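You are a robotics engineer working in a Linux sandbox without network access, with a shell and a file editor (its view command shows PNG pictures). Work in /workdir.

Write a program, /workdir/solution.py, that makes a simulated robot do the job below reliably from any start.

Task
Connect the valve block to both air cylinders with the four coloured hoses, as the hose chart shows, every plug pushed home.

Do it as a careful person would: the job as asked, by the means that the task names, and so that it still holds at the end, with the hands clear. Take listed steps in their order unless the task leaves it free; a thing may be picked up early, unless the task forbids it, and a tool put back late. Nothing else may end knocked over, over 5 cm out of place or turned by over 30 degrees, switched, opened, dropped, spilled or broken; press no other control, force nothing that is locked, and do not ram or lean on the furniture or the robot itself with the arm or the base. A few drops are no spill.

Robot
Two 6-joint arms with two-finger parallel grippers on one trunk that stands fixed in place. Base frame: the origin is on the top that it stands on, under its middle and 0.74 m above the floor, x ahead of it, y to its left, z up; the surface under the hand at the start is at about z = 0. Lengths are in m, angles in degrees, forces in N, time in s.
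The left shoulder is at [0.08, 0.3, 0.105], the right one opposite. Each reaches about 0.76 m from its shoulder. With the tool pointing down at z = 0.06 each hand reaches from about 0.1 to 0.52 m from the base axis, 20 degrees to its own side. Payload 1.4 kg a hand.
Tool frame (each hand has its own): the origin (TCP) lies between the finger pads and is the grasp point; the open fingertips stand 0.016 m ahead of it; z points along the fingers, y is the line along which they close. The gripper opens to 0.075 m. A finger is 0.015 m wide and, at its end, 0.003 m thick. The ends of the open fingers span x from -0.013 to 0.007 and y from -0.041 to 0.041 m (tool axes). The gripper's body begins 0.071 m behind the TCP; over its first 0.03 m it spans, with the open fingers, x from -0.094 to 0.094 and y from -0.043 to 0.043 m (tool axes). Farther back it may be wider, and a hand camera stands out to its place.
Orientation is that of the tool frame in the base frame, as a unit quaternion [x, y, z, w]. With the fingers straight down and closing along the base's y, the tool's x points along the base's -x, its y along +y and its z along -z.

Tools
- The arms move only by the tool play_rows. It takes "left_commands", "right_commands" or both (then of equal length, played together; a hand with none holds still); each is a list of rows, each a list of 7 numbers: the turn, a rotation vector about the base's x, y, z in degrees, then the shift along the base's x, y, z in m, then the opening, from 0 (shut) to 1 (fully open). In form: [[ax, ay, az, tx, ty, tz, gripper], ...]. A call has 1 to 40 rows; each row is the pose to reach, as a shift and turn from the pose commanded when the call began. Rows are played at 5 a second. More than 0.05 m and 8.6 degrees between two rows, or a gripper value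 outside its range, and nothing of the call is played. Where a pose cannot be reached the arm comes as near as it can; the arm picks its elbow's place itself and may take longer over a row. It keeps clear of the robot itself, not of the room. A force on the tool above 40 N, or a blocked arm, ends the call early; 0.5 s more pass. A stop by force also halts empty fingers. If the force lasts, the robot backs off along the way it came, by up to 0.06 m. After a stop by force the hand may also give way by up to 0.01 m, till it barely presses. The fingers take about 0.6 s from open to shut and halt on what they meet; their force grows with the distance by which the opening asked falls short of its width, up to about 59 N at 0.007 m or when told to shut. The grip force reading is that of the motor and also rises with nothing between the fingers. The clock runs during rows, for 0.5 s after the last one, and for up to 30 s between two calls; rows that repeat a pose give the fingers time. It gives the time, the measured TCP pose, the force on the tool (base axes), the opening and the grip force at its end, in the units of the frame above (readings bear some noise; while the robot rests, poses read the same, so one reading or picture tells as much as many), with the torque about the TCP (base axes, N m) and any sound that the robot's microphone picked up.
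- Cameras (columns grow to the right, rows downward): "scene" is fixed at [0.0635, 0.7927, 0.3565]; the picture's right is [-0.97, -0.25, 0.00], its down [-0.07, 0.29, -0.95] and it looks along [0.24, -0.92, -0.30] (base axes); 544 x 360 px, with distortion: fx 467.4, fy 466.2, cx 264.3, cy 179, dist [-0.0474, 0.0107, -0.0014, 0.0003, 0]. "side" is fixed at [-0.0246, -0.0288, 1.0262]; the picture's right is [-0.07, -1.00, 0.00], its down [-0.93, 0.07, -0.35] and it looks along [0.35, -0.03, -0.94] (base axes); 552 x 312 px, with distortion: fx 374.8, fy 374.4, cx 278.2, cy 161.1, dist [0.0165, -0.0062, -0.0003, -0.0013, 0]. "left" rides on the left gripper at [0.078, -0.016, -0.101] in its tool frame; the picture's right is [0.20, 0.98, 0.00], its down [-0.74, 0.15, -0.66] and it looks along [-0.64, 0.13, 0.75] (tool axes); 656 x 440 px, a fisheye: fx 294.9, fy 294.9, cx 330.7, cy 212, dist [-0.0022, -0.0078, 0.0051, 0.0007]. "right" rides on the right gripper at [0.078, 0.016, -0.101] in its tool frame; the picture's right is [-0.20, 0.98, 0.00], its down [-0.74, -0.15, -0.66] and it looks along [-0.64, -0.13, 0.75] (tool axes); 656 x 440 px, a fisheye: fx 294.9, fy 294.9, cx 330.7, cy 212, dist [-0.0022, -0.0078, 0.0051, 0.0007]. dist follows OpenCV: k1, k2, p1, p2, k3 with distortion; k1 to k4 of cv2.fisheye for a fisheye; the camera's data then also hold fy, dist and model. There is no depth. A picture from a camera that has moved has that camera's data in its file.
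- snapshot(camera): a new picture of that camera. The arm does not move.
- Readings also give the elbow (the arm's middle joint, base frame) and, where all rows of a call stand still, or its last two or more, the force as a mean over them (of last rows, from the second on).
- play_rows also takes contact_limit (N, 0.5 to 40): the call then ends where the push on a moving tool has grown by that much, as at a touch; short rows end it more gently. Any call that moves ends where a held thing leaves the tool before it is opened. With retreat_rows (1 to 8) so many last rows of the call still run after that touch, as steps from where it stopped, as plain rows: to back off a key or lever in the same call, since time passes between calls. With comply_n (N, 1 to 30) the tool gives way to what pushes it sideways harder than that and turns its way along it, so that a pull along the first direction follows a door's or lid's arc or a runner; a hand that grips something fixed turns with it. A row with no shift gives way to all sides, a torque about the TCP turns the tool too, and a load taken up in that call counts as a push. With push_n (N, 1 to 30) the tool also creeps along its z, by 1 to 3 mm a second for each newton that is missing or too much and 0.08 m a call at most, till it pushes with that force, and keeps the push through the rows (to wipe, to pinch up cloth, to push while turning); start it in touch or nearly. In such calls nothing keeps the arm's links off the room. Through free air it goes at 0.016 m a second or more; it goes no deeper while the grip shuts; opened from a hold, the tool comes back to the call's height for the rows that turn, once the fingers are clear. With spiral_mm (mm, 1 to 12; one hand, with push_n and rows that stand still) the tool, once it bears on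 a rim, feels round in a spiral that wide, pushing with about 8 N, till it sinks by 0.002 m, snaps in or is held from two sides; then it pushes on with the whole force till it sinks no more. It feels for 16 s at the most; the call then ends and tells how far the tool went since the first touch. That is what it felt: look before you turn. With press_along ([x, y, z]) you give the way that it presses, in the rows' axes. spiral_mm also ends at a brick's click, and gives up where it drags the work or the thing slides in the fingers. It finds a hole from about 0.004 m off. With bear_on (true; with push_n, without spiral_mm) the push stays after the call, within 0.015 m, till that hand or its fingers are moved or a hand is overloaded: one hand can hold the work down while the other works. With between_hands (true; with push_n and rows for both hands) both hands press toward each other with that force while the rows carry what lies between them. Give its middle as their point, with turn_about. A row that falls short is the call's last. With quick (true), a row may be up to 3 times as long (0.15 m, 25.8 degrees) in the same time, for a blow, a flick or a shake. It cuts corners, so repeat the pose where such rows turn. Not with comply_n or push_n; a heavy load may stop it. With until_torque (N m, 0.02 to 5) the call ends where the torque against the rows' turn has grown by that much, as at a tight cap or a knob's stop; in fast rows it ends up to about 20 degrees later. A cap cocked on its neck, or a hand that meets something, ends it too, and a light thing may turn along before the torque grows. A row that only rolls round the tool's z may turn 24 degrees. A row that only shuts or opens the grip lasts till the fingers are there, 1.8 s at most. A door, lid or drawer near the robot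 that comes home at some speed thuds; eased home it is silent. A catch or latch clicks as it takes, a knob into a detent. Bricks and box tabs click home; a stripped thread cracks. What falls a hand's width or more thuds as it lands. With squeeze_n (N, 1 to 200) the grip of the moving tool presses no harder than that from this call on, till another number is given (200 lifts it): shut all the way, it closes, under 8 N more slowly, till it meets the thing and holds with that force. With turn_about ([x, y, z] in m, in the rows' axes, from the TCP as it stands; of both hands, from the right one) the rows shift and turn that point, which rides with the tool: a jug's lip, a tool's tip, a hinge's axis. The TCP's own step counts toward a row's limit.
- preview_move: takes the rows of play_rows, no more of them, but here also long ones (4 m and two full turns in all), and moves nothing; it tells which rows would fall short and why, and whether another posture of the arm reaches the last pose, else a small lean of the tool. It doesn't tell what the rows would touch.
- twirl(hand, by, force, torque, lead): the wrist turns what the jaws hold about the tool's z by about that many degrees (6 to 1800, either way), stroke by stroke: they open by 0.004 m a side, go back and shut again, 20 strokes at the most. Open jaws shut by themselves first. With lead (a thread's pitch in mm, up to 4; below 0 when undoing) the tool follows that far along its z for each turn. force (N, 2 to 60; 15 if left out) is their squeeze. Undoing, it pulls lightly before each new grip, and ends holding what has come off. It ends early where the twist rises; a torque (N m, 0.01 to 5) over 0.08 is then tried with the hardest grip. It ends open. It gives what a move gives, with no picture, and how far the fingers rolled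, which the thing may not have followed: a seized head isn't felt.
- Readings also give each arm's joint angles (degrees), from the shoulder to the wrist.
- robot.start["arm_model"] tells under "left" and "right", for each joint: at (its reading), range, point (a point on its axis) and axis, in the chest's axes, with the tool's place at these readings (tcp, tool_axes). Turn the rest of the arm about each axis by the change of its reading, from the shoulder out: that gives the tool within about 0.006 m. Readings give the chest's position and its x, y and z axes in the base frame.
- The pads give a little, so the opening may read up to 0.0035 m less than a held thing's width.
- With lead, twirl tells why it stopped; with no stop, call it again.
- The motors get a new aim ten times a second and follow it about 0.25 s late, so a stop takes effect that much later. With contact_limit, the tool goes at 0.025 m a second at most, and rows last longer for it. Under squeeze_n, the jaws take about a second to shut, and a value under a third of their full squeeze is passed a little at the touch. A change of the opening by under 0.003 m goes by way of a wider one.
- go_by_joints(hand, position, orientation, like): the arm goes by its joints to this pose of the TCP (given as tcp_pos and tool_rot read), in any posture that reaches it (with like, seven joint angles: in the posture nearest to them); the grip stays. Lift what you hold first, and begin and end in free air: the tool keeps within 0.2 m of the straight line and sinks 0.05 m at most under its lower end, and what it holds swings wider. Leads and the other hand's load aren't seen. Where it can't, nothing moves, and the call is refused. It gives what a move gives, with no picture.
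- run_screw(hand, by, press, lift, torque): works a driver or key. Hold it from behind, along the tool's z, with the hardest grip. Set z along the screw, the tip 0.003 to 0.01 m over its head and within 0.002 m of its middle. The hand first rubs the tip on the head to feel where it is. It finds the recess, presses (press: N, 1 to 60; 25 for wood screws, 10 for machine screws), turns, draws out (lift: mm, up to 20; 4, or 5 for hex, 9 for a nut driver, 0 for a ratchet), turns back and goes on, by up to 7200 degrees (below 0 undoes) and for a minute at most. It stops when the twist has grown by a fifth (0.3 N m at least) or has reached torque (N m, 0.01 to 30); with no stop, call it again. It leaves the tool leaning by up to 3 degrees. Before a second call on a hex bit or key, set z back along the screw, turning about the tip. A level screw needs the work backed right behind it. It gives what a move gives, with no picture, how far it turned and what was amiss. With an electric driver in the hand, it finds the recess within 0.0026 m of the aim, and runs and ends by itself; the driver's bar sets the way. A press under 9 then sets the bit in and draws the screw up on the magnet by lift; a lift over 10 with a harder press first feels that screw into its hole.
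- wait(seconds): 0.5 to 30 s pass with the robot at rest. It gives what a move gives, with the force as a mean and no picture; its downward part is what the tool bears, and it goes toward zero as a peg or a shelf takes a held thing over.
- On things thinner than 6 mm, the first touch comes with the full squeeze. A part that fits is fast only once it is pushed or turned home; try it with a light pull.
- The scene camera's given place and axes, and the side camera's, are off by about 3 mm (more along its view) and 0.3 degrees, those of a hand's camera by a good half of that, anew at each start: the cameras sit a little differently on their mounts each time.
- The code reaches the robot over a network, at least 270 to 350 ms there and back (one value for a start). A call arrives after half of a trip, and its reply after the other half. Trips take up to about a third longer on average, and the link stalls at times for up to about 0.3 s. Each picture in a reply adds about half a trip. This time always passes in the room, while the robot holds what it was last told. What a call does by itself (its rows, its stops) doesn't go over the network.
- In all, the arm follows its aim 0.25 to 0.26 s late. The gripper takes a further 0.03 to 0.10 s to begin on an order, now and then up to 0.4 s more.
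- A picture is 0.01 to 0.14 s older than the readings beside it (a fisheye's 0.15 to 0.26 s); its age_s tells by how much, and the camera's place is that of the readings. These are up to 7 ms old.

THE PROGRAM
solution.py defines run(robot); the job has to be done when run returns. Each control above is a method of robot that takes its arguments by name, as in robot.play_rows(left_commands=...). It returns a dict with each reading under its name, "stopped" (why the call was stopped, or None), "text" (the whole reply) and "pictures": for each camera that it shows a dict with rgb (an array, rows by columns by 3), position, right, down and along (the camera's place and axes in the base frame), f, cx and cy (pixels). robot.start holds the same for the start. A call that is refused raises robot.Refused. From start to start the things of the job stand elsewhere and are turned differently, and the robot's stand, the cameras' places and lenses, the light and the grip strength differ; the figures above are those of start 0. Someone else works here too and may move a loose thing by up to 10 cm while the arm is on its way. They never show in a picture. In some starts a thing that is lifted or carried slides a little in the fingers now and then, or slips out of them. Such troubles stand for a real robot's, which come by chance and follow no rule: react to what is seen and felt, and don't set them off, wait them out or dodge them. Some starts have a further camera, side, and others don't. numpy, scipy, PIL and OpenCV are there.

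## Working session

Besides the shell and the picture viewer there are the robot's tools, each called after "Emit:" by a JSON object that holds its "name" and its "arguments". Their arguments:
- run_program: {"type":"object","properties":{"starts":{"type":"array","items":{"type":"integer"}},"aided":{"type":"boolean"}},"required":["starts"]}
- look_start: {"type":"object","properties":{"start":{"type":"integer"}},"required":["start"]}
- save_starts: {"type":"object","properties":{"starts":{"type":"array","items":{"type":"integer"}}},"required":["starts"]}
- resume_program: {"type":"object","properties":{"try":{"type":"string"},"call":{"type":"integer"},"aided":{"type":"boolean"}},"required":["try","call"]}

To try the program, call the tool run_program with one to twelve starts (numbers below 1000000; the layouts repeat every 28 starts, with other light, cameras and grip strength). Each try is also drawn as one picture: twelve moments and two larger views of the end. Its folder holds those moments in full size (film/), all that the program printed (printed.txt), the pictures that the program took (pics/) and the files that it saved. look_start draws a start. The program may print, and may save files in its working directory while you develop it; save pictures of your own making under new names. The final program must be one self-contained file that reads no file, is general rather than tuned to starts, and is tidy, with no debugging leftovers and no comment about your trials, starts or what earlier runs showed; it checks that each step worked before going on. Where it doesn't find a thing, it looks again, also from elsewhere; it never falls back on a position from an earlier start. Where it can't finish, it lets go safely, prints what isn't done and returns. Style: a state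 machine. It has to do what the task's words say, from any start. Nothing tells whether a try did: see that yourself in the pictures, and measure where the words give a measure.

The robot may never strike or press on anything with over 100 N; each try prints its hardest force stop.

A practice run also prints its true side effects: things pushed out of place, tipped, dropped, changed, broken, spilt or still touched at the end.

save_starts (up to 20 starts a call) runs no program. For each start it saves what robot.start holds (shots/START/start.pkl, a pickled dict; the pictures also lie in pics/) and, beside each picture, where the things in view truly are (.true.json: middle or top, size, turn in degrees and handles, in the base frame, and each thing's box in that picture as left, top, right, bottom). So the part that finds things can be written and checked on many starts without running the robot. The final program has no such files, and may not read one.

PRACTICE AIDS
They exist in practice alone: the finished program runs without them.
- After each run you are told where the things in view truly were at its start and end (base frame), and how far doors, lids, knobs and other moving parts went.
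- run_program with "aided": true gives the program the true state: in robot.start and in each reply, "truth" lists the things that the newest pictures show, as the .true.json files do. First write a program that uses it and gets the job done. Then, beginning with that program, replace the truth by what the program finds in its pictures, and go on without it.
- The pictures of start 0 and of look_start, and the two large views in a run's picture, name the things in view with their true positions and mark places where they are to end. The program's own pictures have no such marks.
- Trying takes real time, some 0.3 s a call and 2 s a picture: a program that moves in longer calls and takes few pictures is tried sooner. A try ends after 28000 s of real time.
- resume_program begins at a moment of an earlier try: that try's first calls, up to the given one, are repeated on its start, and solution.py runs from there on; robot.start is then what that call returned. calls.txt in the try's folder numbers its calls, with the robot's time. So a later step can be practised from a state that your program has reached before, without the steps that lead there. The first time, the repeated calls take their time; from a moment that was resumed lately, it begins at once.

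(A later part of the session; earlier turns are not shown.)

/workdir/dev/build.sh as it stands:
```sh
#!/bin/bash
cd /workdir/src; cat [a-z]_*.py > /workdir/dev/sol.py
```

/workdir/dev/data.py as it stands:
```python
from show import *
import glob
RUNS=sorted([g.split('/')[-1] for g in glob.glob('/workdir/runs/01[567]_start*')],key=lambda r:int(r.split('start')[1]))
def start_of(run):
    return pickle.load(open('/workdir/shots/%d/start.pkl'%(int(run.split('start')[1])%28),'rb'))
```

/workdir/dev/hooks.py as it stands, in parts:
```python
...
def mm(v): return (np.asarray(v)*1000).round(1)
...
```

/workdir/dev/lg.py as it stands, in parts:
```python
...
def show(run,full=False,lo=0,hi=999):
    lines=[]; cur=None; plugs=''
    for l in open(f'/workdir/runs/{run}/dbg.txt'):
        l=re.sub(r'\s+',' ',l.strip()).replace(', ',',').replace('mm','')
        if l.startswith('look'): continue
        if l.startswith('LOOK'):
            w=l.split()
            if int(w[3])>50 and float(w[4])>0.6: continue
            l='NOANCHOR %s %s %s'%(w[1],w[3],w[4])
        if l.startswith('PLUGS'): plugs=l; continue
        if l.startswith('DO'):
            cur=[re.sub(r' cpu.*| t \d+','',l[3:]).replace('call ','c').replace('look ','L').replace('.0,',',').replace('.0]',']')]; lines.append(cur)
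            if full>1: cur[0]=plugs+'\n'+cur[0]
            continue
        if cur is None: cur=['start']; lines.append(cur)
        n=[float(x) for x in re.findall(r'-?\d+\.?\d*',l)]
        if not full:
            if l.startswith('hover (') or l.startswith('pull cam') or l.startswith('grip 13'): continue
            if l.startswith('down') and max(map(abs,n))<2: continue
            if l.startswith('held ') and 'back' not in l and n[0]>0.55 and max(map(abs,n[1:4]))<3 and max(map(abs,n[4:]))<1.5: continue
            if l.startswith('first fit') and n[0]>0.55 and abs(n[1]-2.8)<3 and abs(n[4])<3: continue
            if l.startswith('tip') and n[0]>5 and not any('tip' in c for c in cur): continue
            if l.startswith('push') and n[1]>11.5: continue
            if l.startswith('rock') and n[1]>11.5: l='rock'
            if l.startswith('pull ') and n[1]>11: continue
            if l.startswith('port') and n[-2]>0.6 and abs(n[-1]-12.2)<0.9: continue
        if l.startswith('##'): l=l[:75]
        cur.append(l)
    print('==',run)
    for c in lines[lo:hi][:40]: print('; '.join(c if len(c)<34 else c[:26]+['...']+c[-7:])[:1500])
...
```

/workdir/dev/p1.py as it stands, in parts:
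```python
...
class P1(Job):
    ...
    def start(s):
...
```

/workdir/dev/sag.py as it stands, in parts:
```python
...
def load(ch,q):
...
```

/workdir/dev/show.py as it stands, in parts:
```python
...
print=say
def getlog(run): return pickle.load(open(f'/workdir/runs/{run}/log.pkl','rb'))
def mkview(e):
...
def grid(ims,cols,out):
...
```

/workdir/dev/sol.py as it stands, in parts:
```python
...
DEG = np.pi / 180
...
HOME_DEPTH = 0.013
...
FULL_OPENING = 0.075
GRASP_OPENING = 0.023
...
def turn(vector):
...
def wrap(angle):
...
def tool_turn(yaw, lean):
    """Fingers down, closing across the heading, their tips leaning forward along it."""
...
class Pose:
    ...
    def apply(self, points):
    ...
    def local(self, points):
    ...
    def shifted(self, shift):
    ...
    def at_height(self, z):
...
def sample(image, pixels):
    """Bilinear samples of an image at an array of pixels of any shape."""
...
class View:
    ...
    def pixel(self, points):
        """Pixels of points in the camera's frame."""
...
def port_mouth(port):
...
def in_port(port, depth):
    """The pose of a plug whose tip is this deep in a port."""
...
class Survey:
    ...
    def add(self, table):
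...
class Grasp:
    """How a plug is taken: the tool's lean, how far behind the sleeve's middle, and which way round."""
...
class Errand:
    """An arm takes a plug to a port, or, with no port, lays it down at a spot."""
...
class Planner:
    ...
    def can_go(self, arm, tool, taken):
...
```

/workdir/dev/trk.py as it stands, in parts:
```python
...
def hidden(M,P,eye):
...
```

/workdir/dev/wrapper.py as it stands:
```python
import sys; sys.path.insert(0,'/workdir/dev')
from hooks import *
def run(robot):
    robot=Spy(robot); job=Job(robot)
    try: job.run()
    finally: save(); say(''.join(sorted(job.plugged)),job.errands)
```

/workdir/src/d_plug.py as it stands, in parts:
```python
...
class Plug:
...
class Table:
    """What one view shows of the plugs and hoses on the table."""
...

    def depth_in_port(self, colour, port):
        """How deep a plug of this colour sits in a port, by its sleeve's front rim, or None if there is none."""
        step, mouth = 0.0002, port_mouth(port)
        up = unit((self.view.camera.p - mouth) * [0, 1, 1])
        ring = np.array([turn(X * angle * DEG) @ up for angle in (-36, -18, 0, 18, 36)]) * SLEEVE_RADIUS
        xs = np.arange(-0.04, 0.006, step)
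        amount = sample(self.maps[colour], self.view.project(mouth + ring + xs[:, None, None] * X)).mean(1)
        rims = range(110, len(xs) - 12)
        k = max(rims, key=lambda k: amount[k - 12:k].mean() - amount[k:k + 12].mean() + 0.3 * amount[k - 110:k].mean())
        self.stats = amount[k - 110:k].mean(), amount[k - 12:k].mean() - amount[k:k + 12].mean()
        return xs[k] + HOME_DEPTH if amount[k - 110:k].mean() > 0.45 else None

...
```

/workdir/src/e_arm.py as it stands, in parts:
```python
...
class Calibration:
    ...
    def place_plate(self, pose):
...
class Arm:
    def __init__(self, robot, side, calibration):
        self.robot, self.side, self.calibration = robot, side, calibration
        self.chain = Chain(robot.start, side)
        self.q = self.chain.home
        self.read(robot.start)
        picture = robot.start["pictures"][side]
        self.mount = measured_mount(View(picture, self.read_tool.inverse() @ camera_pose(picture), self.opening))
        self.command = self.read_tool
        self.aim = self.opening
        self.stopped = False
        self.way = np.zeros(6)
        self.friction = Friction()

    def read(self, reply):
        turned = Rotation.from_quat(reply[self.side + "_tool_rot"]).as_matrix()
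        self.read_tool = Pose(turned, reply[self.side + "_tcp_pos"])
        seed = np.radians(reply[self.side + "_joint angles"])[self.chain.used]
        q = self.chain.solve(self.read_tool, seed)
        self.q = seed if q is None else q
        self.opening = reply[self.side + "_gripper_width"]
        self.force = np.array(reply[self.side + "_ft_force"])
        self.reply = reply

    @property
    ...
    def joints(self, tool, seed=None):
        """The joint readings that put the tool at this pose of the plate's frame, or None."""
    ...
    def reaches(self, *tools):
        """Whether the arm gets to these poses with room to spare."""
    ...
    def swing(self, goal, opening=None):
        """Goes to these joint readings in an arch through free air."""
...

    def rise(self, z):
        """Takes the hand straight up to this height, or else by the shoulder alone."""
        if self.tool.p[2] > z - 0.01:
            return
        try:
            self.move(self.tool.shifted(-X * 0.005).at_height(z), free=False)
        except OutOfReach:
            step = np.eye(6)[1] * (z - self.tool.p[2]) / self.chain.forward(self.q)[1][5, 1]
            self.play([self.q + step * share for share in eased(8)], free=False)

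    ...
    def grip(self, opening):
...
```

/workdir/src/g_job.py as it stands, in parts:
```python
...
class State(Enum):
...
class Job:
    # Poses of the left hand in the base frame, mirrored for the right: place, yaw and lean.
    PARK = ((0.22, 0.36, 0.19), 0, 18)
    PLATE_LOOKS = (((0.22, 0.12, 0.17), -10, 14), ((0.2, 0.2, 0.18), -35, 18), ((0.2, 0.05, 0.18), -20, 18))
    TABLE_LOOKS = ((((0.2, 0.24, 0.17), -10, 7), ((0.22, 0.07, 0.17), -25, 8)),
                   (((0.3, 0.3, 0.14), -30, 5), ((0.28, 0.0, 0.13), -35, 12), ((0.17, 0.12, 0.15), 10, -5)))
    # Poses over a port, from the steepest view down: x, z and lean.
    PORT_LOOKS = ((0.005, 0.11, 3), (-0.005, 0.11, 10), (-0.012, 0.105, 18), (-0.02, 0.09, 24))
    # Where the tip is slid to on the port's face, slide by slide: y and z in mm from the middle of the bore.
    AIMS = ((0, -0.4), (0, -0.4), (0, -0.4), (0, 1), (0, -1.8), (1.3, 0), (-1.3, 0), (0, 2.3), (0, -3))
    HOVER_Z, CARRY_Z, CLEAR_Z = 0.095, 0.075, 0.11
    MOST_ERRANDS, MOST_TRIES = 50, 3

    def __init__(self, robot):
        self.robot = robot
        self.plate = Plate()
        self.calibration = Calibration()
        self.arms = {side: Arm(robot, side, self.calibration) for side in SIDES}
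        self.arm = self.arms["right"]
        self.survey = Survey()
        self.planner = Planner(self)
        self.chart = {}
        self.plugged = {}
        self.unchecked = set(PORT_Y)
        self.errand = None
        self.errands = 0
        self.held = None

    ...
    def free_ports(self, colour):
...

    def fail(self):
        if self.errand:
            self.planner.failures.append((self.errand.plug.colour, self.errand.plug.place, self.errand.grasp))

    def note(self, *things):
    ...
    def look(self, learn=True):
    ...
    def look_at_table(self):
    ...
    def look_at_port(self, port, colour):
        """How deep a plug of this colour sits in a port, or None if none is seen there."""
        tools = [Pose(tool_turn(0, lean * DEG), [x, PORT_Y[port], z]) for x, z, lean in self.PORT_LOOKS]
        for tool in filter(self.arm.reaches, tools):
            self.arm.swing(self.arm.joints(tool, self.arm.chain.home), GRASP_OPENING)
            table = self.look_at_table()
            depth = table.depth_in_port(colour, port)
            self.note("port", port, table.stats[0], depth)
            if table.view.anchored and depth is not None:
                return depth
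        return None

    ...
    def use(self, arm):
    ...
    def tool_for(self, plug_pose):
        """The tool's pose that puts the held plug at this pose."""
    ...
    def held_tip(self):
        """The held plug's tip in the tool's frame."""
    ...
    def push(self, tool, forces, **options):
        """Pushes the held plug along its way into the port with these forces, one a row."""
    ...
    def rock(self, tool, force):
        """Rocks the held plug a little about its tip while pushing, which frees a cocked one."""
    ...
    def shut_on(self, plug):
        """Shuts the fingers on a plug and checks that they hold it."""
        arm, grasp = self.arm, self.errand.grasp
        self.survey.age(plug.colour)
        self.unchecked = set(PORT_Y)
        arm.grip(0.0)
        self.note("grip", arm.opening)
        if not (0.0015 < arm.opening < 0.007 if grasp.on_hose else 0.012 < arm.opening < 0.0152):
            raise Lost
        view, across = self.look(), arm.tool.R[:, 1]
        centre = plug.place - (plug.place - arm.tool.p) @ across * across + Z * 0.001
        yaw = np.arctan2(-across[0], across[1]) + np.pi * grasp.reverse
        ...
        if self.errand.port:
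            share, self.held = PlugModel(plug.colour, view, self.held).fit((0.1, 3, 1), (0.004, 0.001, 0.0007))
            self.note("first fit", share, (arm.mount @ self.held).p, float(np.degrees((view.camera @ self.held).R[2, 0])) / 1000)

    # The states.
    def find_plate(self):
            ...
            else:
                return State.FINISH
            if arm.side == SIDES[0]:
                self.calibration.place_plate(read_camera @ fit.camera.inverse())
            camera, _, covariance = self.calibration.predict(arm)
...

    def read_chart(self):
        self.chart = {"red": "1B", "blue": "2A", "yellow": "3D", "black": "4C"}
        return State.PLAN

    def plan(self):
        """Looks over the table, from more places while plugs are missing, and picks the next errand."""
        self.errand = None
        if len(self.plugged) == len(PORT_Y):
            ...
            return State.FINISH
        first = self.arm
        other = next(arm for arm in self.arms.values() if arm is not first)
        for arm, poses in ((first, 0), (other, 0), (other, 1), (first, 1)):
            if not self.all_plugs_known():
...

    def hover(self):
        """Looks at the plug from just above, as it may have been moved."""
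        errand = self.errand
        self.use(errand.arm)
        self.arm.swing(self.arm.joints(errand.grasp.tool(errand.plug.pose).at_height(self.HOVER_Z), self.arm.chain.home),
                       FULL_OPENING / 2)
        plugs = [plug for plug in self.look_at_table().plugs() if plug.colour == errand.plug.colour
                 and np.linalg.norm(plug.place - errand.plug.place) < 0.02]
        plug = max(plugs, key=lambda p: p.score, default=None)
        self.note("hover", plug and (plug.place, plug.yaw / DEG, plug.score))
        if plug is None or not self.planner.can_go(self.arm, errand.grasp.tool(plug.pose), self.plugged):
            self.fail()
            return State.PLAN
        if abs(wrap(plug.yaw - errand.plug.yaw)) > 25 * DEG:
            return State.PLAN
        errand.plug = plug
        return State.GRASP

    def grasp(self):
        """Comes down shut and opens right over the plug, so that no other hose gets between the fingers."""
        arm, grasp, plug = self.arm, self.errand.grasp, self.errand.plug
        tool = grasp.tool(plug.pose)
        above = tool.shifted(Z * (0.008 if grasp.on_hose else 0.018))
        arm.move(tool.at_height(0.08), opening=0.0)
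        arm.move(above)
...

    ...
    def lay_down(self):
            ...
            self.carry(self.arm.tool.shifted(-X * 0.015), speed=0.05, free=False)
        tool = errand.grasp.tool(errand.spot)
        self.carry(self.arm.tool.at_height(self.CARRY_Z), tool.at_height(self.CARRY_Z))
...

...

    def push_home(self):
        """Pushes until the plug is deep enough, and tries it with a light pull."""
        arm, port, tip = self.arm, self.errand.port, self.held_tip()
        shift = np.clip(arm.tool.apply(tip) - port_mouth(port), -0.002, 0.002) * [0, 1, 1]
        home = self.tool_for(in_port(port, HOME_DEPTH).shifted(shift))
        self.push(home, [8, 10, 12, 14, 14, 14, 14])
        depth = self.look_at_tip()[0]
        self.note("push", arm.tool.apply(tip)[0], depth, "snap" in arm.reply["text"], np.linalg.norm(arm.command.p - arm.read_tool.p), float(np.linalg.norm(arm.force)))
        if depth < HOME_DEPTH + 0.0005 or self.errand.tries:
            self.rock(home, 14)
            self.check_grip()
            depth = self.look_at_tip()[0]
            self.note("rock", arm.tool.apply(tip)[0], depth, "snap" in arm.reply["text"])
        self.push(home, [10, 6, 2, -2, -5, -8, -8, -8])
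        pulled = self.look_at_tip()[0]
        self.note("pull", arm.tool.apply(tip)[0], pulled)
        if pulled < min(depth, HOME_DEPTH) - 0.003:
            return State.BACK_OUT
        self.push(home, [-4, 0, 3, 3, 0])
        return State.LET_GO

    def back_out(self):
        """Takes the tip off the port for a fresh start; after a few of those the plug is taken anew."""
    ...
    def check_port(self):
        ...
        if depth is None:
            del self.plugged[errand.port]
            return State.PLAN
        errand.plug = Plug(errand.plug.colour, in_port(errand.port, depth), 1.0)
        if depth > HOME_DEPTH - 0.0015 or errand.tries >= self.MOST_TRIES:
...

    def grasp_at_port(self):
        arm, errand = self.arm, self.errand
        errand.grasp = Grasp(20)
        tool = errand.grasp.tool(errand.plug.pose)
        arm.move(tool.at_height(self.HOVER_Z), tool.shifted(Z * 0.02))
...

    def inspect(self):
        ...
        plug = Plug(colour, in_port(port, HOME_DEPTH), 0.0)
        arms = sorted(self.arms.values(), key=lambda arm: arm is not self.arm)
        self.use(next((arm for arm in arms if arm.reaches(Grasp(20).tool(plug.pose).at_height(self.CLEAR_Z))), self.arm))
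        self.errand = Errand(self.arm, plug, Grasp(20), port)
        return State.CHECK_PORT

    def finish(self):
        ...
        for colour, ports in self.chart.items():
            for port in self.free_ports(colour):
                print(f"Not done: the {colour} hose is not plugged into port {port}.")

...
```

Emit:
{"name": "resume_program", "arguments": {"try": "023_start0", "call": 35, "aided": true}}

```text
start 0: the program ran to its end; ended at 94 s after 7 calls; force stops 0; side effects: air black hose a is still touched; picture: runs/024_start0/film.png
truly, at the start (base frame, m): yellow air hose middle [0.218, 0.183, 0.003]; yellow hose plug middle [0.329, 0.164, 0.008], turned -121.0 degrees; yellow hose plug middle [0.288, 0.095, 0.008], turned -121.0 degrees; blue air hose middle [0.285, -0.012, 0.003]; blue hose plug middle [0.398, -0.003, 0.008], turned -106.0 degrees; blue hose plug middle [0.376, -0.08, 0.008], turned -106.0 degrees; black air hose middle [0.304, -0.148, 0.003]; black hose plug middle [0.414, -0.12, 0.008], turned -97.0 degrees; black hose plug middle [0.405, -0.199, 0.008], turned -97.0 degrees; red air hose middle [0.191, -0.303, 0.003]; red hose plug middle [0.281, -0.235, 0.008], turned -74.0 degrees; red hose plug middle [0.303, -0.312, 0.008], turned -74.0 degrees; small yellow cylinder middle [0.36, 0.285, 0.035], turned -83.0 degrees; small yellow cylinder middle [0.435, 0.375, 0.035], turned -88.0 degrees; small yellow cylinder middle [0.34, 0.375, 0.035], turned -93.0 degrees; small yellow cylinder middle [0.265, 0.285, 0.035], turned -96.0 degrees
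truly, at the end (base frame, m): yellow air hose middle [0.218, 0.183, 0.003]; yellow hose plug middle [0.329, 0.164, 0.008], turned -121.0 degrees; yellow hose plug middle [0.288, 0.095, 0.008], turned -121.0 degrees; blue air hose middle [0.285, -0.012, 0.003]; blue hose plug middle [0.398, -0.003, 0.008], turned -106.0 degrees; blue hose plug middle [0.376, -0.08, 0.008], turned -106.0 degrees; black air hose middle [0.324, -0.158, 0.011]; black hose plug middle [0.447, -0.144, 0.036], turned -90.0 degrees; black hose plug middle [0.406, -0.201, 0.008], turned -88.0 degrees; red air hose middle [0.191, -0.303, 0.003]; red hose plug middle [0.281, -0.235, 0.008], turned -74.0 degrees; red hose plug middle [0.303, -0.312, 0.008], turned -74.0 degrees; small yellow cylinder middle [0.245, 0.375, 0.035], turned -86.0 degrees; small yellow cylinder middle [0.265, 0.285, 0.035], turned -96.0 degrees; hose chart middle [0.631, -0.183, 0.133], turned -91.0 degrees; small yellow cylinder middle [0.34, 0.375, 0.035], turned -93.0 degrees
14 x [16.8 -0.7  1.5] lead 21.67 102.1 F [-20.2  -2.   -1.7] None True w 13.4
16 x [18.  -2.8  1.7] lead 24.79 115.6 F [-22.9  -3.2  -1.8] None False w 13.3
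18 x [18.6 -2.6  2.3] lead 27.9 129.2 F [-20.4  -3.8   0.3] None False w 13.3
20 x [19.1 -2.9  2.4] lead 31.05 143.7 F [-23.2  -3.8  -0.5] None False w 13.3
22 x [19.4 -2.9  2.5] lead 34.23 158.4 F [-25.1  -4.1  -1.6] None False w 13.3
24 x [14.  -2.6  0.1] lead 0.0 0.0 F [-1.1 -0.3 -3.1] stopped in row 4 (right hand): the arm was blocked (hand on something outside); the commanded pose is now the measured one False w 13.4
[12.9 -0.   0. ] [0.29 0.02]
['stopped', 'text', 't', 'left_tcp_pos', 'left_tool_rot', 'left_ft_force', 'left_mean force', 'left_moment', 'left_gripper_width', 'left_finger_force', 'left_joint angles', 'left_elbow', 'right_tcp_pos', 'right_tool_rot', 'right_ft_force', 'right_mean force', 'right_moment', 'right_gripper_width', 'right_finger_force', 'right_joint angles', 'right_elbow', "right joints allow a turn about the tool's z of", 'chest position', 'chest axes', 'stops so far', 'stopped in row 4 (right hand)', 'truth', 'pictures'] 
right_moment: [-0.06, 0.2, 0.0]
right_gripper_width: 0.0134
right_finger_force: 59.1
right_joint angles: [22.5, 23.2, 0.0, 94.8, 42.1, 96.7, 20.7]
right_elbow: [0.1741, -0.2555, 0.3479]
right joints allow a turn about the tool's z of: [100.0, -140.0]
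chest position: [0.0002, -0.0, 0.1052]
chest axes: [[1.0, 0.0, -0.0001], [0.0, 1.0, 0.0], [0.0001, 0.0, 1.0]]
stops so far: 1
stopped in row 4 (right hand): the arm was blocked (hand on something outside); the commanded pose is now the measured one
```

```bash
cd /workdir/dev; python3 - <<'E'
from show import *
L=getlog('022_start0'); ims=[]
for i in (62,63,64,65,66,67):
    e=L[i]; v=mkview(e); im=(255*(v.rgb/255)**0.7).astype(np.uint8)[:300,130:530].copy(); cv2.putText(im,'%d %s'%(i,e['tag']),(3,14),0,0.5,(255,255,0),1); ims.append(im)
    print(i,[(mm(e['plate'].local(np.array(t['centre']))).tolist(),t['tilt']) for t in e['truth'] if t['name']=='red hose plug'], mm(e['tool'].p))
grid(ims,3,'z.png')
E
```

```text
62 [([-111.2, 69.0, 18.1], 98), ([-13.1, 58.0, 40.1], 90)] [-232.5   20.6  171.7]
63 [([-111.2, 69.0, 18.1], 98), ([-13.1, 58.0, 40.1], 90)] [-112.3   76.3   95. ]
64 [([-104.3, 80.0, 12.1], 82), ([-13.1, 57.9, 40.1], 90)] [-112.2   65.7   36.9]
65 [([-101.7, 113.1, 12.1], 90), ([-13.1, 58.0, 40.1], 90)] [-257.6  326.   174.7]
66 [([-101.7, 113.1, 12.2], 90), ([-13.1, 58.0, 40.2], 90)] [-237.3  155.   171.3]
67 [([-101.7, 113.2, 12.2], 90), ([-13.1, 58.1, 40.2], 90)] [-96.  107.2  97.9]
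```

View /workdir/dev/z.png

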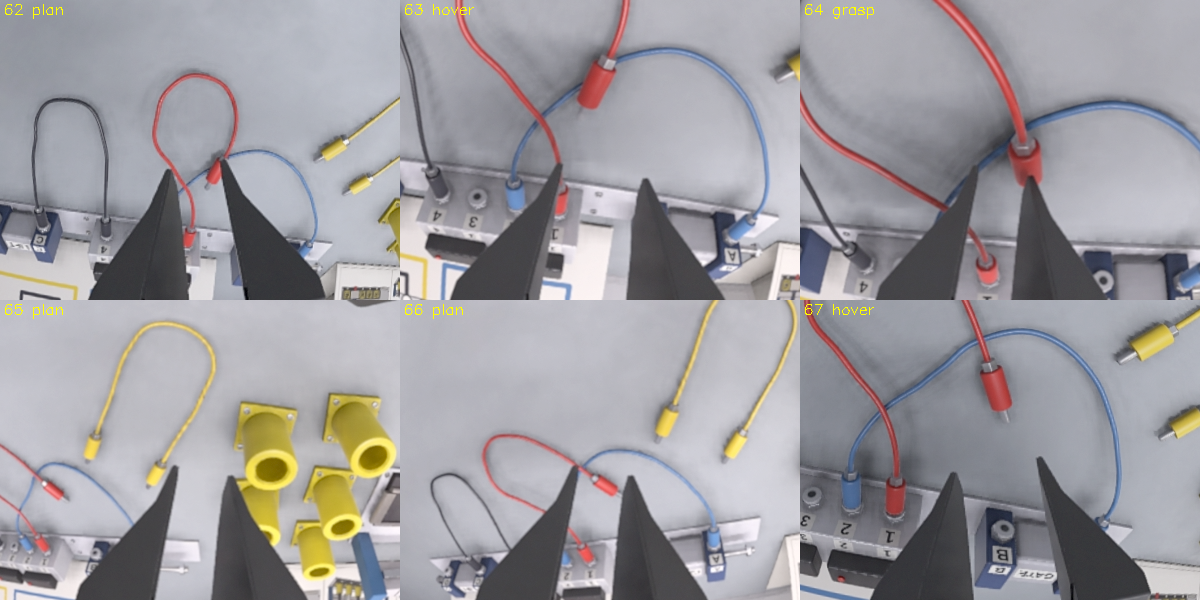

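```bash
cd /workdir; python3 - <<'E'
import re
s=open('src/g_job.py').read()
s=re.sub(r'    def push_home\(self\):.*?\n\n    def back_out','''    def push_home(self):
        """Pushes harder and harder until the plug snaps in, and tries it with a light pull."""
        arm, port, tip = self.arm, self.errand.port, self.held_tip()
        shift = np.clip(arm.tool.apply(tip) - port_mouth(port), -0.002, 0.002) * [0, 1, 1]
        home = self.tool_for(in_port(port, HOME_DEPTH).shifted(shift))
        self.push(home, [8, 10, 12, 14, 14, 14])
        self.note("push", 14, arm.tool.apply(tip)[0], arm.snapped)
        if not arm.snapped and (self.errand.tries or arm.tool.apply(tip)[0] < HOME_DEPTH):
            self.rock(home, 14)
            self.note("rock", arm.tool.apply(tip)[0], arm.snapped)
        for force in (18, 22):
            if not arm.snapped and arm.tool.apply(tip)[0] > HOME_DEPTH - 0.002:
                self.push(home, [force - 2, force, force])
                self.note("push", force, arm.tool.apply(tip)[0], arm.snapped)
        self.push(home, [14, 10, 6, 2, -2, -5, -7, -7])
        self.note("pull", arm.tool.apply(tip)[0])
        if not arm.snapped and arm.tool.apply(tip)[0] < 0.004:
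            return State.BACK_OUT
        self.push(home, [-4, 0, 3, 3, 0])
        return State.LET_GO

    def back_out''',s,flags=re.S)
s=s.replace('''        arm.grip(0.0)
        self.note("grip"''','''        arm.snapped = False
        arm.grip(0.0)
        self.note("grip"''')
s=s.replace("(0.008 if grasp.on_hose else 0.018)","(0.008 if grasp.on_hose else 0.021)")
s=re.sub(r'''        errand.plug = Plug\(errand.plug.colour, in_port\(errand.port, depth\), 1.0\)
.*?return State.GRASP_AT_PORT''','''        if self.arm.snapped or depth > HOME_DEPTH - 0.0006:
            self.home.add(errand.port)
        if depth < HOME_DEPTH - 0.002:
            self.home.discard(errand.port)
        if errand.port in self.home or self.regrasps.count(errand.port) >= self.MOST_TRIES:
            return State.PLAN
        self.regrasps.append(errand.port)
        errand.plug, errand.grasp = Plug(errand.plug.colour, in_port(errand.port, depth), 1.0), Grasp(20)
        return State.GRASP_AT_PORT''',s,flags=re.S)
s=s.replace('''        errand.grasp = Grasp(20)
        tool = errand''','''        tool = errand''')
s=s.replace('''            del self.plugged[errand.port]
''','''            del self.plugged[errand.port]
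            self.home.discard(errand.port)
''')
s=s.replace('''        self.plugged = {}
''','''        self.plugged = {}
        self.home = set()
        self.regrasps = []
''')
s=s.replace('''        self.errand = Errand(self.arm, plug, Grasp(20), port)
''','''        self.errand, self.arm.snapped = Errand(self.arm, plug, Grasp(20), port), False
''')
s=s.replace('''            for port in self.free_ports(colour):
                print(f"Not done: the {colour} hose is not plugged into port {port}.")''','''            for port in sorted(set(ports) - self.home):
                print(f"Not done: the {colour} hose is not home in port {port}.")''')
s=re.sub(r'    def hover\(self\):.*?\n\n    def grasp\(','''    def hover(self):
        """Looks at the plug from just above, as it may have been moved, and from beside if it is hidden."""
        errand = self.errand
        self.use(errand.arm)
        above = errand.grasp.tool(errand.plug.pose).at_height(self.HOVER_Z)
        for tool in filter(self.arm.reaches, (above, above.shifted(Y * 0.045), above.shifted(-Y * 0.045))):
            self.arm.swing_to(tool, FULL_OPENING / 2)
            plugs = [plug for plug in self.look_at_table().plugs() if plug.colour == errand.plug.colour
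                     and np.linalg.norm(plug.place - errand.plug.place) < 0.02]
            if plugs:
                break
        else:
            self.note("hover", None)
            raise Lost
        plug = max(plugs, key=lambda p: p.score)
        self.note("hover", (plug.place, plug.yaw / DEG, plug.score))
        if not self.planner.can_go(self.arm, errand.grasp.tool(plug.pose), self.plugged):
            raise OutOfReach
        if abs(wrap(plug.yaw - errand.plug.yaw)) > 25 * DEG:
            return State.PLAN
        errand.plug = plug
        return State.GRASP

    def grasp(''',s,flags=re.S)
s=s.replace('self.arm.swing(self.arm.joints(tool, self.arm.chain.home), GRASP_OPENING)','self.arm.swing_to(tool, GRASP_OPENING)')
s=s.replace('''    def read_chart(self):
''','''    def read_chart(self):
        tools = [Pose(tool_turn(yaw * DEG, 66 * DEG), [x, y, 0.21]) for x, y, yaw in self.CHART_LOOKS]
        for tool in filter(self.arm.reaches, tools):
            self.arm.swing_to(tool, FULL_OPENING)
            self.look()
            break
''').replace('''    # Poses over a port''','''    # Poses that face the chart: x, y and yaw.
    CHART_LOOKS = ((-0.05, 0, 0), (-0.07, -0.06, 15), (-0.07, 0.06, -15), (-0.06, -0.12, 30), (-0.12, 0, 0))
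    # Poses over a port''')
s=s.replace('''(0.004, 0.001, 0.0007))
''','''(0.004, 0.001, 0.0007))
            self.note("colour", float(Table(view, ()).sleeve_colour(plug.colour, self.held)))
''')
open('src/g_job.py','w').write(s)
s=open('src/d_plug.py').read()
s=s.replace('''    def depth_in_port(''','''    def sleeve_colour(self, colour, held):
        """How much of the colour shows on the rear half of a sleeve whose pose is in the camera's frame."""
        return sample(self.maps[colour], self.view.pixel(held.apply(np.outer(np.linspace(-0.004, 0.004, 5), X)))).mean()

    def depth_in_port(''')
open('src/d_plug.py','w').write(s)
s=open('src/e_arm.py').read()
s=s.replace('''        self.reply = reply
''','''        self.snapped |= "snap" in reply.get("text", "")
        self.reply = reply
''').replace('''        self.q = self.chain.home
''','''        self.q, self.stopped, self.snapped = self.chain.home, False, False
''').replace('''        self.stopped = False
        self.way''','''        self.way''').replace('''    def rise(self''','''    def swing_to(self, tool, opening):
        self.swing(self.joints(tool, self.chain.home), opening)

    def rise(self''')
open('src/e_arm.py','w').write(s)
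s=open('dev/lg.py').read()
a=s.index("            if l.startswith('push')"); b=s.index("        if l.startswith('##')")
s=s[:a]+'''            if l.startswith('push 14') and 'True' in l: continue
            if l.startswith('pull ') and n[0]>7.5: continue
            if l.startswith('colour') and n[0]>0.6 and n[0]<1.4: continue
            if l.startswith('port') and 'None' not in l and n[-2]>0.6 and abs(n[-1]-13.3)<0.75: continue
'''+s[b:]
open('dev/lg.py','w').write(s)
s=open('dev/wrapper.py').read().replace("job=Job(robot)","job=Job(robot); job.MOST_ERRANDS=24"); open('dev/wrapper.py','w').write(s)
E
bash dev/build.sh; cp dev/wrapper.py solution.py; cd dev; python3 - <<'E'
from data import *
import types
for run in ('022_start0','022_start3'):
    L=getlog(run); print([ (e['colour'][:3],round(float(Table(mkview(e),()).sleeve_colour(e['colour'],L[i+1]['held'])),2)) for i,e in enumerate(L[:-1]) if e['tag']=='grasp' and L[i+1]['tag']=='align'])
job=Job(types.SimpleNamespace(start=pickle.load(open('../shots/0/start.pkl','rb'))))
for P in (Pose(np.eye(3),[0.46,-0.09,0]),Pose(np.eye(3),[0.41,0,0]),Pose(turn(-Z*45*DEG),[0.36,-0.1,0])):
    job.calibration.place_plate(P)
    print([[int(a.reaches(Pose(tool_turn(yaw * DEG, 66 * DEG), [x, y, 0.21]))) for x,y,yaw in Job.CHART_LOOKS] for a in job.arms.values()])
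E
```

```text
[('bla', 1.12), ('bla', 1.14), ('blu', 0.95), ('blu', 0.95), ('red', 0.97), ('red', 0.91)]
[('bla', 0.98), ('bla', 1.04), ('blu', 0.93), ('blu', 0.98), ('red', 0.83), ('red', 0.95), ('yel', 0.82), ('yel', 0.97)]
[[1, 0, 1, 0, 1], [1, 1, 1, 1, 1]]
[[1, 1, 1, 0, 1], [1, 1, 1, 1, 1]]
[[1, 1, 1, 1, 1], [0, 0, 0, 0, 0]]
```

```bash
cd /workdir; python3 - <<'E'
s=open('src/g_job.py').read()
s=s.replace('''        for tool in filter(self.arm.reaches, tools):
            self.arm.swing_to(tool, FULL_OPENING)
            self.look()
            break
''','''        for arm in self.both_arms():
            for tool in filter(arm.reaches, tools):
                self.use(arm)
                arm.swing_to(tool, FULL_OPENING)
                self.look()
                self.chart = {"red": "1B", "blue": "2A", "yellow": "3D", "black": "4C"}
                return State.PLAN
''').replace('''        self.chart = {"red": "1B", "blue": "2A", "yellow": "3D", "black": "4C"}
        return State.PLAN

''','''        return State.FINISH

''').replace('''        first = self.arm
        other = next(arm for arm in self.arms.values() if arm is not first)
''','''        first, other = self.both_arms()
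''').replace('''        arms = sorted(self.arms.values(), key=lambda arm: arm is not self.arm)
        self.use(next((arm for arm in arms if arm.reaches(Grasp(20).tool(plug.pose).at_height(self.CLEAR_Z))), self.arm))
''','''        above = Grasp(20).tool(plug.pose).at_height(self.CLEAR_Z)
        self.use(next((arm for arm in self.both_arms() if arm.reaches(above)), self.arm))
''').replace('''    def fail(self):''','''    def both_arms(self):
        """The arm at work, then the parked one."""
        return sorted(self.arms.values(), key=lambda arm: arm is not self.arm)

    def fail(self):''')
open('src/g_job.py','w').write(s)
E
grep -n -A16 "def read_chart" src/g_job.py; bash dev/build.sh
```

```text
232:    def read_chart(self):
233-        tools = [Pose(tool_turn(yaw * DEG, 66 * DEG), [x, y, 0.21]) for x, y, yaw in self.CHART_LOOKS]
234-        for arm in self.both_arms():
235-            for tool in filter(arm.reaches, tools):
236-                self.use(arm)
237-                arm.swing_to(tool, FULL_OPENING)
238-                self.look()
239-                self.chart = {"red": "1B", "blue": "2A", "yellow": "3D", "black": "4C"}
240-                return State.PLAN
241-        return State.FINISH
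242-
243-    def plan(self):
244-        """Looks over the table, from more places while plugs are missing, and picks the next errand."""
245-        self.errand = None
246-        if len(self.plugged) == len(PORT_Y):
247-            return State.INSPECT
248-        self.errands += 1
```

Emit:
{"name": "run_program", "arguments": {"starts": [0,2,4,6,11,16], "aided": true}}

```text
start 0: the program ran to its end; ended at 734 s after 314 calls; force stops 0; side effects: none; picture: runs/025_start0/film.png
truly, at the start (base frame, m): yellow air hose middle [0.218, 0.183, 0.003]; yellow hose plug middle [0.329, 0.164, 0.008], turned -121.0 degrees; yellow hose plug middle [0.288, 0.095, 0.008], turned -121.0 degrees; blue air hose middle [0.285, -0.012, 0.003]; blue hose plug middle [0.398, -0.003, 0.008], turned -106.0 degrees; blue hose plug middle [0.376, -0.08, 0.008], turned -106.0 degrees; black air hose middle [0.304, -0.148, 0.003]; black hose plug middle [0.414, -0.12, 0.008], turned -97.0 degrees; black hose plug middle [0.405, -0.199, 0.008], turned -97.0 degrees; red air hose middle [0.191, -0.303, 0.003]; red hose plug middle [0.281, -0.235, 0.008], turned -74.0 degrees; red hose plug middle [0.303, -0.312, 0.008], turned -74.0 degrees; small yellow cylinder middle [0.36, 0.285, 0.035], turned -83.0 degrees; small yellow cylinder middle [0.435, 0.375, 0.035], turned -88.0 degrees; small yellow cylinder middle [0.34, 0.375, 0.035], turned -93.0 degrees; small yellow cylinder middle [0.265, 0.285, 0.035], turned -96.0 degrees
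truly, at the end (base frame, m): yellow air hose middle [0.355, -0.21, 0.023]; yellow hose plug middle [0.447, -0.108, 0.036], turned -90.0 degrees; yellow hose plug middle [0.446, -0.315, 0.036], turned -90.0 degrees; blue air hose middle [0.356, 0.031, 0.017]; blue hose plug middle [0.448, 0.135, 0.036], turned -90.0 degrees; blue hose plug middle [0.447, -0.072, 0.036], turned -90.0 degrees; black air hose middle [0.345, -0.191, 0.017]; black hose plug middle [0.448, -0.144, 0.036], turned -90.0 degrees; black hose plug middle [0.448, -0.235, 0.036], turned -90.0 degrees; red air hose middle [0.345, 0.009, 0.018]; red hose plug middle [0.448, 0.055, 0.036], turned -90.0 degrees; red hose plug middle [0.448, -0.036, 0.036], turned -90.0 degrees; small yellow cylinder middle [0.245, 0.375, 0.035], turned -86.0 degrees; small yellow cylinder middle [0.265, 0.285, 0.035], turned -96.0 degrees; small yellow cylinder middle [0.34, 0.375, 0.035], turned -93.0 degrees; small yellow cylinder middle [0.36, 0.285, 0.035], turned -83.0 degrees
1234ABCD 10

start 2: the program ran to its end; ended at 936 s after 405 calls; force stops 0; side effects: none; picture: runs/025_start2/film.png
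truly, at the start (base frame, m): yellow air hose middle [0.261, 0.265, 0.003]; yellow hose plug middle [0.363, 0.312, 0.008], turned -86.0 degrees; yellow hose plug middle [0.369, 0.232, 0.008], turned -86.0 degrees; blue air hose middle [0.218, 0.085, 0.003]; blue hose plug middle [0.315, 0.142, 0.008], turned -80.0 degrees; blue hose plug middle [0.329, 0.064, 0.008], turned -80.0 degrees; black air hose middle [0.193, -0.041, 0.003]; black hose plug middle [0.303, -0.016, 0.008], turned -98.0 degrees; black hose plug middle [0.291, -0.095, 0.008], turned -98.0 degrees; red air hose middle [0.179, -0.26, 0.003]; red hose plug middle [0.236, -0.163, 0.008], turned -51.0 degrees; red hose plug middle [0.286, -0.225, 0.008], turned -51.0 degrees; small yellow cylinder middle [0.31, 0.385, 0.035], turned -83.0 degrees; small yellow cylinder middle [0.385, 0.475, 0.035], turned -88.0 degrees; small yellow cylinder middle [0.215, 0.385, 0.035], turned -96.0 degrees; small yellow cylinder middle [0.29, 0.475, 0.035], turned -93.0 degrees
truly, at the end (base frame, m): yellow air hose middle [0.305, -0.111, 0.023]; yellow hose plug middle [0.398, -0.008, 0.036], turned -90.0 degrees; yellow hose plug middle [0.397, -0.215, 0.036], turned -90.0 degrees; blue air hose middle [0.306, 0.132, 0.017]; blue hose plug middle [0.398, 0.235, 0.036], turned -90.0 degrees; blue hose plug middle [0.398, 0.028, 0.036], turned -90.0 degrees; black air hose middle [0.294, -0.091, 0.018]; black hose plug middle [0.398, -0.044, 0.036], turned -90.0 degrees; black hose plug middle [0.397, -0.135, 0.036], turned -90.0 degrees; red air hose middle [0.295, 0.11, 0.018]; red hose plug middle [0.398, 0.155, 0.036], turned -90.0 degrees; red hose plug middle [0.397, 0.064, 0.036], turned -90.0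 degrees; small yellow cylinder middle [0.215, 0.385, 0.035], turned -96.0 degrees; small yellow cylinder middle [0.31, 0.385, 0.035], turned -83.0 degrees; small yellow cylinder middle [0.195, 0.475, 0.035], turned -86.0 degrees; small yellow cylinder middle [0.29, 0.475, 0.035], turned -93.0 degrees
1234ABCD 14

start 4: the program ran to its end; ended at 1643 s after 643 calls; force stops 0; side effects: none; picture: runs/025_start4/film.png
truly, at the start (base frame, m): yellow air hose middle [0.345, 0.31, 0.004]; yellow hose plug middle [0.457, 0.293, 0.008], turned -120.0 degrees; yellow hose plug middle [0.417, 0.223, 0.008], turned -120.0 degrees; blue air hose middle [0.397, 0.204, 0.003]; blue hose plug middle [0.491, 0.142, 0.008], turned -144.0 degrees; blue hose plug middle [0.426, 0.095, 0.008], turned -144.0 degrees; black air hose middle [0.252, 0.079, 0.003]; black hose plug middle [0.364, 0.062, 0.008], turned -120.0 degrees; black hose plug middle [0.324, -0.008, 0.008], turned -120.0 degrees; red air hose middle [0.167, 0.058, 0.005]; red hose plug middle [0.277, 0.034, 0.007], turned -122.0 degrees; red hose plug middle [0.234, -0.032, 0.007], turned -123.0 degrees; small yellow cylinder middle [0.566, 0.403, 0.035], turned -141.0 degrees; small yellow cylinder middle [0.633, 0.336, 0.035], turned -128.0 degrees; small yellow cylinder middle [0.615, 0.481, 0.035], turned -131.0 degrees; small yellow cylinder middle [0.682, 0.414, 0.035], turned -138.0 degrees
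truly, at the end (base frame, m): yellow air hose middle [0.347, 0.25, 0.004]; yellow hose plug middle [0.456, 0.3, 0.008], turned -85.0 degrees; yellow hose plug middle [0.448, 0.208, 0.008], turned -88.0 degrees; blue air hose middle [0.404, 0.172, 0.013]; blue hose plug middle [0.505, 0.26, 0.008], turned -138.0 degrees; blue hose plug middle [0.443, 0.022, 0.036], turned -136.0 degrees; black air hose middle [0.286, 0.011, 0.018]; black hose plug middle [0.392, -0.03, 0.036], turned -135.0 degrees; black hose plug middle [0.327, -0.094, 0.036], turned -135.0 degrees; red air hose middle [0.424, 0.149, 0.018]; red hose plug middle [0.532, 0.111, 0.036], turned -135.0 degrees; red hose plug middle [0.468, 0.047, 0.036], turned -135.0 degrees; small yellow cylinder middle [0.566, 0.403, 0.035], turned -141.0 degrees; small yellow cylinder middle [0.615, 0.481, 0.035], turned -131.0 degrees; small yellow cylinder middle [0.633, 0.336, 0.035], turned -128.0 degrees
Not done: the blue hose is not home in port A.
Not done: the yellow hose is not home in port 3.
Not done: the yellow hose is not home in port D.
124BC 25

start 6: the program ran to its end; ended at 786 s after 348 calls; force stops 0; side effects: none; picture: runs/025_start6/film.png
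truly, at the start (base frame, m): yellow air hose middle [0.243, 0.146, 0.003]; yellow hose plug middle [0.357, 0.159, 0.008], turned -104.0 degrees; yellow hose plug middle [0.333, 0.082, 0.008], turned -102.0 degrees; blue air hose middle [0.219, 0.08, 0.004]; blue hose plug middle [0.325, 0.119, 0.007], turned -90.0 degrees; blue hose plug middle [0.325, 0.039, 0.007], turned -90.0 degrees; black air hose middle [0.242, -0.035, 0.003]; black hose plug middle [0.354, -0.04, 0.008], turned -113.0 degrees; black hose plug middle [0.323, -0.113, 0.008], turned -113.0 degrees; red air hose middle [0.233, -0.225, 0.003]; red hose plug middle [0.327, -0.163, 0.008], turned -77.0 degrees; red hose plug middle [0.345, -0.241, 0.008], turned -77.0 degrees; small yellow cylinder middle [0.31, 0.385, 0.035], turned -83.0 degrees; small yellow cylinder middle [0.385, 0.475, 0.035], turned -88.0 degrees; small yellow cylinder middle [0.215, 0.385, 0.035], turned -96.0 degrees; small yellow cylinder middle [0.29, 0.475, 0.035], turned -93.0 degrees
truly, at the end (base frame, m): yellow air hose middle [0.318, -0.086, 0.024]; yellow hose plug middle [0.398, -0.008, 0.036], turned -90.0 degrees; yellow hose plug middle [0.398, -0.215, 0.036], turned -92.0 degrees; blue air hose middle [0.319, 0.102, 0.027]; blue hose plug middle [0.398, 0.235, 0.036], turned -89.0 degrees; blue hose plug middle [0.396, 0.028, 0.036], turned -89.0 degrees; black air hose middle [0.295, -0.083, 0.016]; black hose plug middle [0.398, -0.044, 0.036], turned -90.0 degrees; black hose plug middle [0.397, -0.135, 0.036], turned -90.0 degrees; red air hose middle [0.293, 0.111, 0.025]; red hose plug middle [0.397, 0.155, 0.036], turned -90.0 degrees; red hose plug middle [0.398, 0.064, 0.036], turned -90.0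 degrees; small yellow cylinder middle [0.215, 0.385, 0.035], turned -96.0 degrees; small yellow cylinder middle [0.31, 0.385, 0.035], turned -83.0 degrees; small yellow cylinder middle [0.195, 0.475, 0.035], turned -86.0 degrees; small yellow cylinder middle [0.29, 0.475, 0.035], turned -93.0 degrees
1234ABCD 13

start 11: the program ran to its end; ended at 962 s after 407 calls; force stops 0; side effects: none; picture: runs/025_start11/film.png
truly, at the start (base frame, m): yellow air hose middle [0.245, 0.266, 0.003]; yellow hose plug middle [0.357, 0.279, 0.008], turned -104.0 degrees; yellow hose plug middle [0.337, 0.202, 0.008], turned -104.0 degrees; blue air hose middle [0.187, 0.062, 0.005]; blue hose plug middle [0.293, 0.102, 0.007], turned -90.0 degrees; blue hose plug middle [0.293, 0.022, 0.007], turned -91.0 degrees; black air hose middle [0.262, 0.018, 0.003]; black hose plug middle [0.368, 0.056, 0.008], turned -91.0 degrees; black hose plug middle [0.367, -0.024, 0.008], turned -91.0 degrees; red air hose middle [0.244, -0.116, 0.003]; red hose plug middle [0.347, -0.069, 0.008], turned -87.0 degrees; red hose plug middle [0.352, -0.149, 0.008], turned -87.0 degrees; small yellow cylinder middle [0.31, 0.385, 0.035], turned -83.0 degrees; small yellow cylinder middle [0.385, 0.475, 0.035], turned -88.0 degrees; small yellow cylinder middle [0.215, 0.385, 0.035], turned -96.0 degrees; small yellow cylinder middle [0.29, 0.475, 0.035], turned -93.0 degrees
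truly, at the end (base frame, m): yellow air hose middle [0.305, -0.112, 0.022]; yellow hose plug middle [0.398, -0.008, 0.036], turned -90.0 degrees; yellow hose plug middle [0.397, -0.215, 0.036], turned -90.0 degrees; blue air hose middle [0.31, 0.112, 0.025]; blue hose plug middle [0.397, 0.235, 0.036], turned -89.0 degrees; blue hose plug middle [0.397, 0.028, 0.036], turned -89.0 degrees; black air hose middle [0.297, -0.102, 0.017]; black hose plug middle [0.397, -0.044, 0.036], turned -91.0 degrees; black hose plug middle [0.398, -0.135, 0.036], turned -90.0 degrees; red air hose middle [0.297, 0.091, 0.024]; red hose plug middle [0.398, 0.155, 0.036], turned -89.0 degrees; red hose plug middle [0.396, 0.064, 0.035], turned -89.0 degrees; small yellow cylinder middle [0.215, 0.385, 0.035], turned -96.0 degrees; small yellow cylinder middle [0.31, 0.385, 0.035], turned -83.0 degrees; small yellow cylinder middle [0.195, 0.475, 0.035], turned -86.0 degrees; small yellow cylinder middle [0.29, 0.475, 0.035], turned -93.0 degrees
1234ABCD 16

start 16: the program ran to its end; ended at 935 s after 398 calls; force stops 0; side effects: none; picture: runs/025_start16/film.png
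truly, at the start (base frame, m): yellow air hose middle [0.245, 0.204, 0.003]; yellow hose plug middle [0.336, 0.27, 0.008], turned -75.0 degrees; yellow hose plug middle [0.357, 0.192, 0.008], turned -75.0 degrees; blue air hose middle [0.23, -0.063, 0.003]; blue hose plug middle [0.34, -0.037, 0.008], turned -97.0 degrees; blue hose plug middle [0.33, -0.116, 0.008], turned -97.0 degrees; black air hose middle [0.19, -0.107, 0.004]; black hose plug middle [0.299, -0.079, 0.007], turned -97.0 degrees; black hose plug middle [0.291, -0.159, 0.007], turned -96.0 degrees; red air hose middle [0.249, -0.246, 0.003]; red hose plug middle [0.354, -0.205, 0.008], turned -90.0 degrees; red hose plug middle [0.355, -0.285, 0.008], turned -90.0 degrees; small yellow cylinder middle [0.31, 0.335, 0.035], turned -83.0 degrees; small yellow cylinder middle [0.385, 0.425, 0.035], turned -88.0 degrees; small yellow cylinder middle [0.29, 0.425, 0.035], turned -93.0 degrees; small yellow cylinder middle [0.215, 0.335, 0.035], turned -96.0 degrees
truly, at the end (base frame, m): yellow air hose middle [0.305, -0.161, 0.023]; yellow hose plug middle [0.398, -0.058, 0.036], turned -90.0 degrees; yellow hose plug middle [0.398, -0.265, 0.036], turned -90.0 degrees; blue air hose middle [0.306, 0.082, 0.018]; blue hose plug middle [0.398, 0.185, 0.036], turned -90.0 degrees; blue hose plug middle [0.398, -0.022, 0.036], turned -90.0 degrees; black air hose middle [0.294, -0.14, 0.018]; black hose plug middle [0.398, -0.094, 0.036], turned -90.0 degrees; black hose plug middle [0.397, -0.185, 0.036], turned -90.0 degrees; red air hose middle [0.294, 0.06, 0.018]; red hose plug middle [0.397, 0.105, 0.036], turned -90.0 degrees; red hose plug middle [0.398, 0.014, 0.036], turned -90.0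 degrees; small yellow cylinder middle [0.215, 0.335, 0.035], turned -96.0 degrees; small yellow cylinder middle [0.195, 0.425, 0.035], turned -86.0 degrees; small yellow cylinder middle [0.31, 0.335, 0.035], turned -83.0 degrees; small yellow cylinder middle [0.29, 0.425, 0.035], turned -93.0 degrees
1234ABCD 14
```

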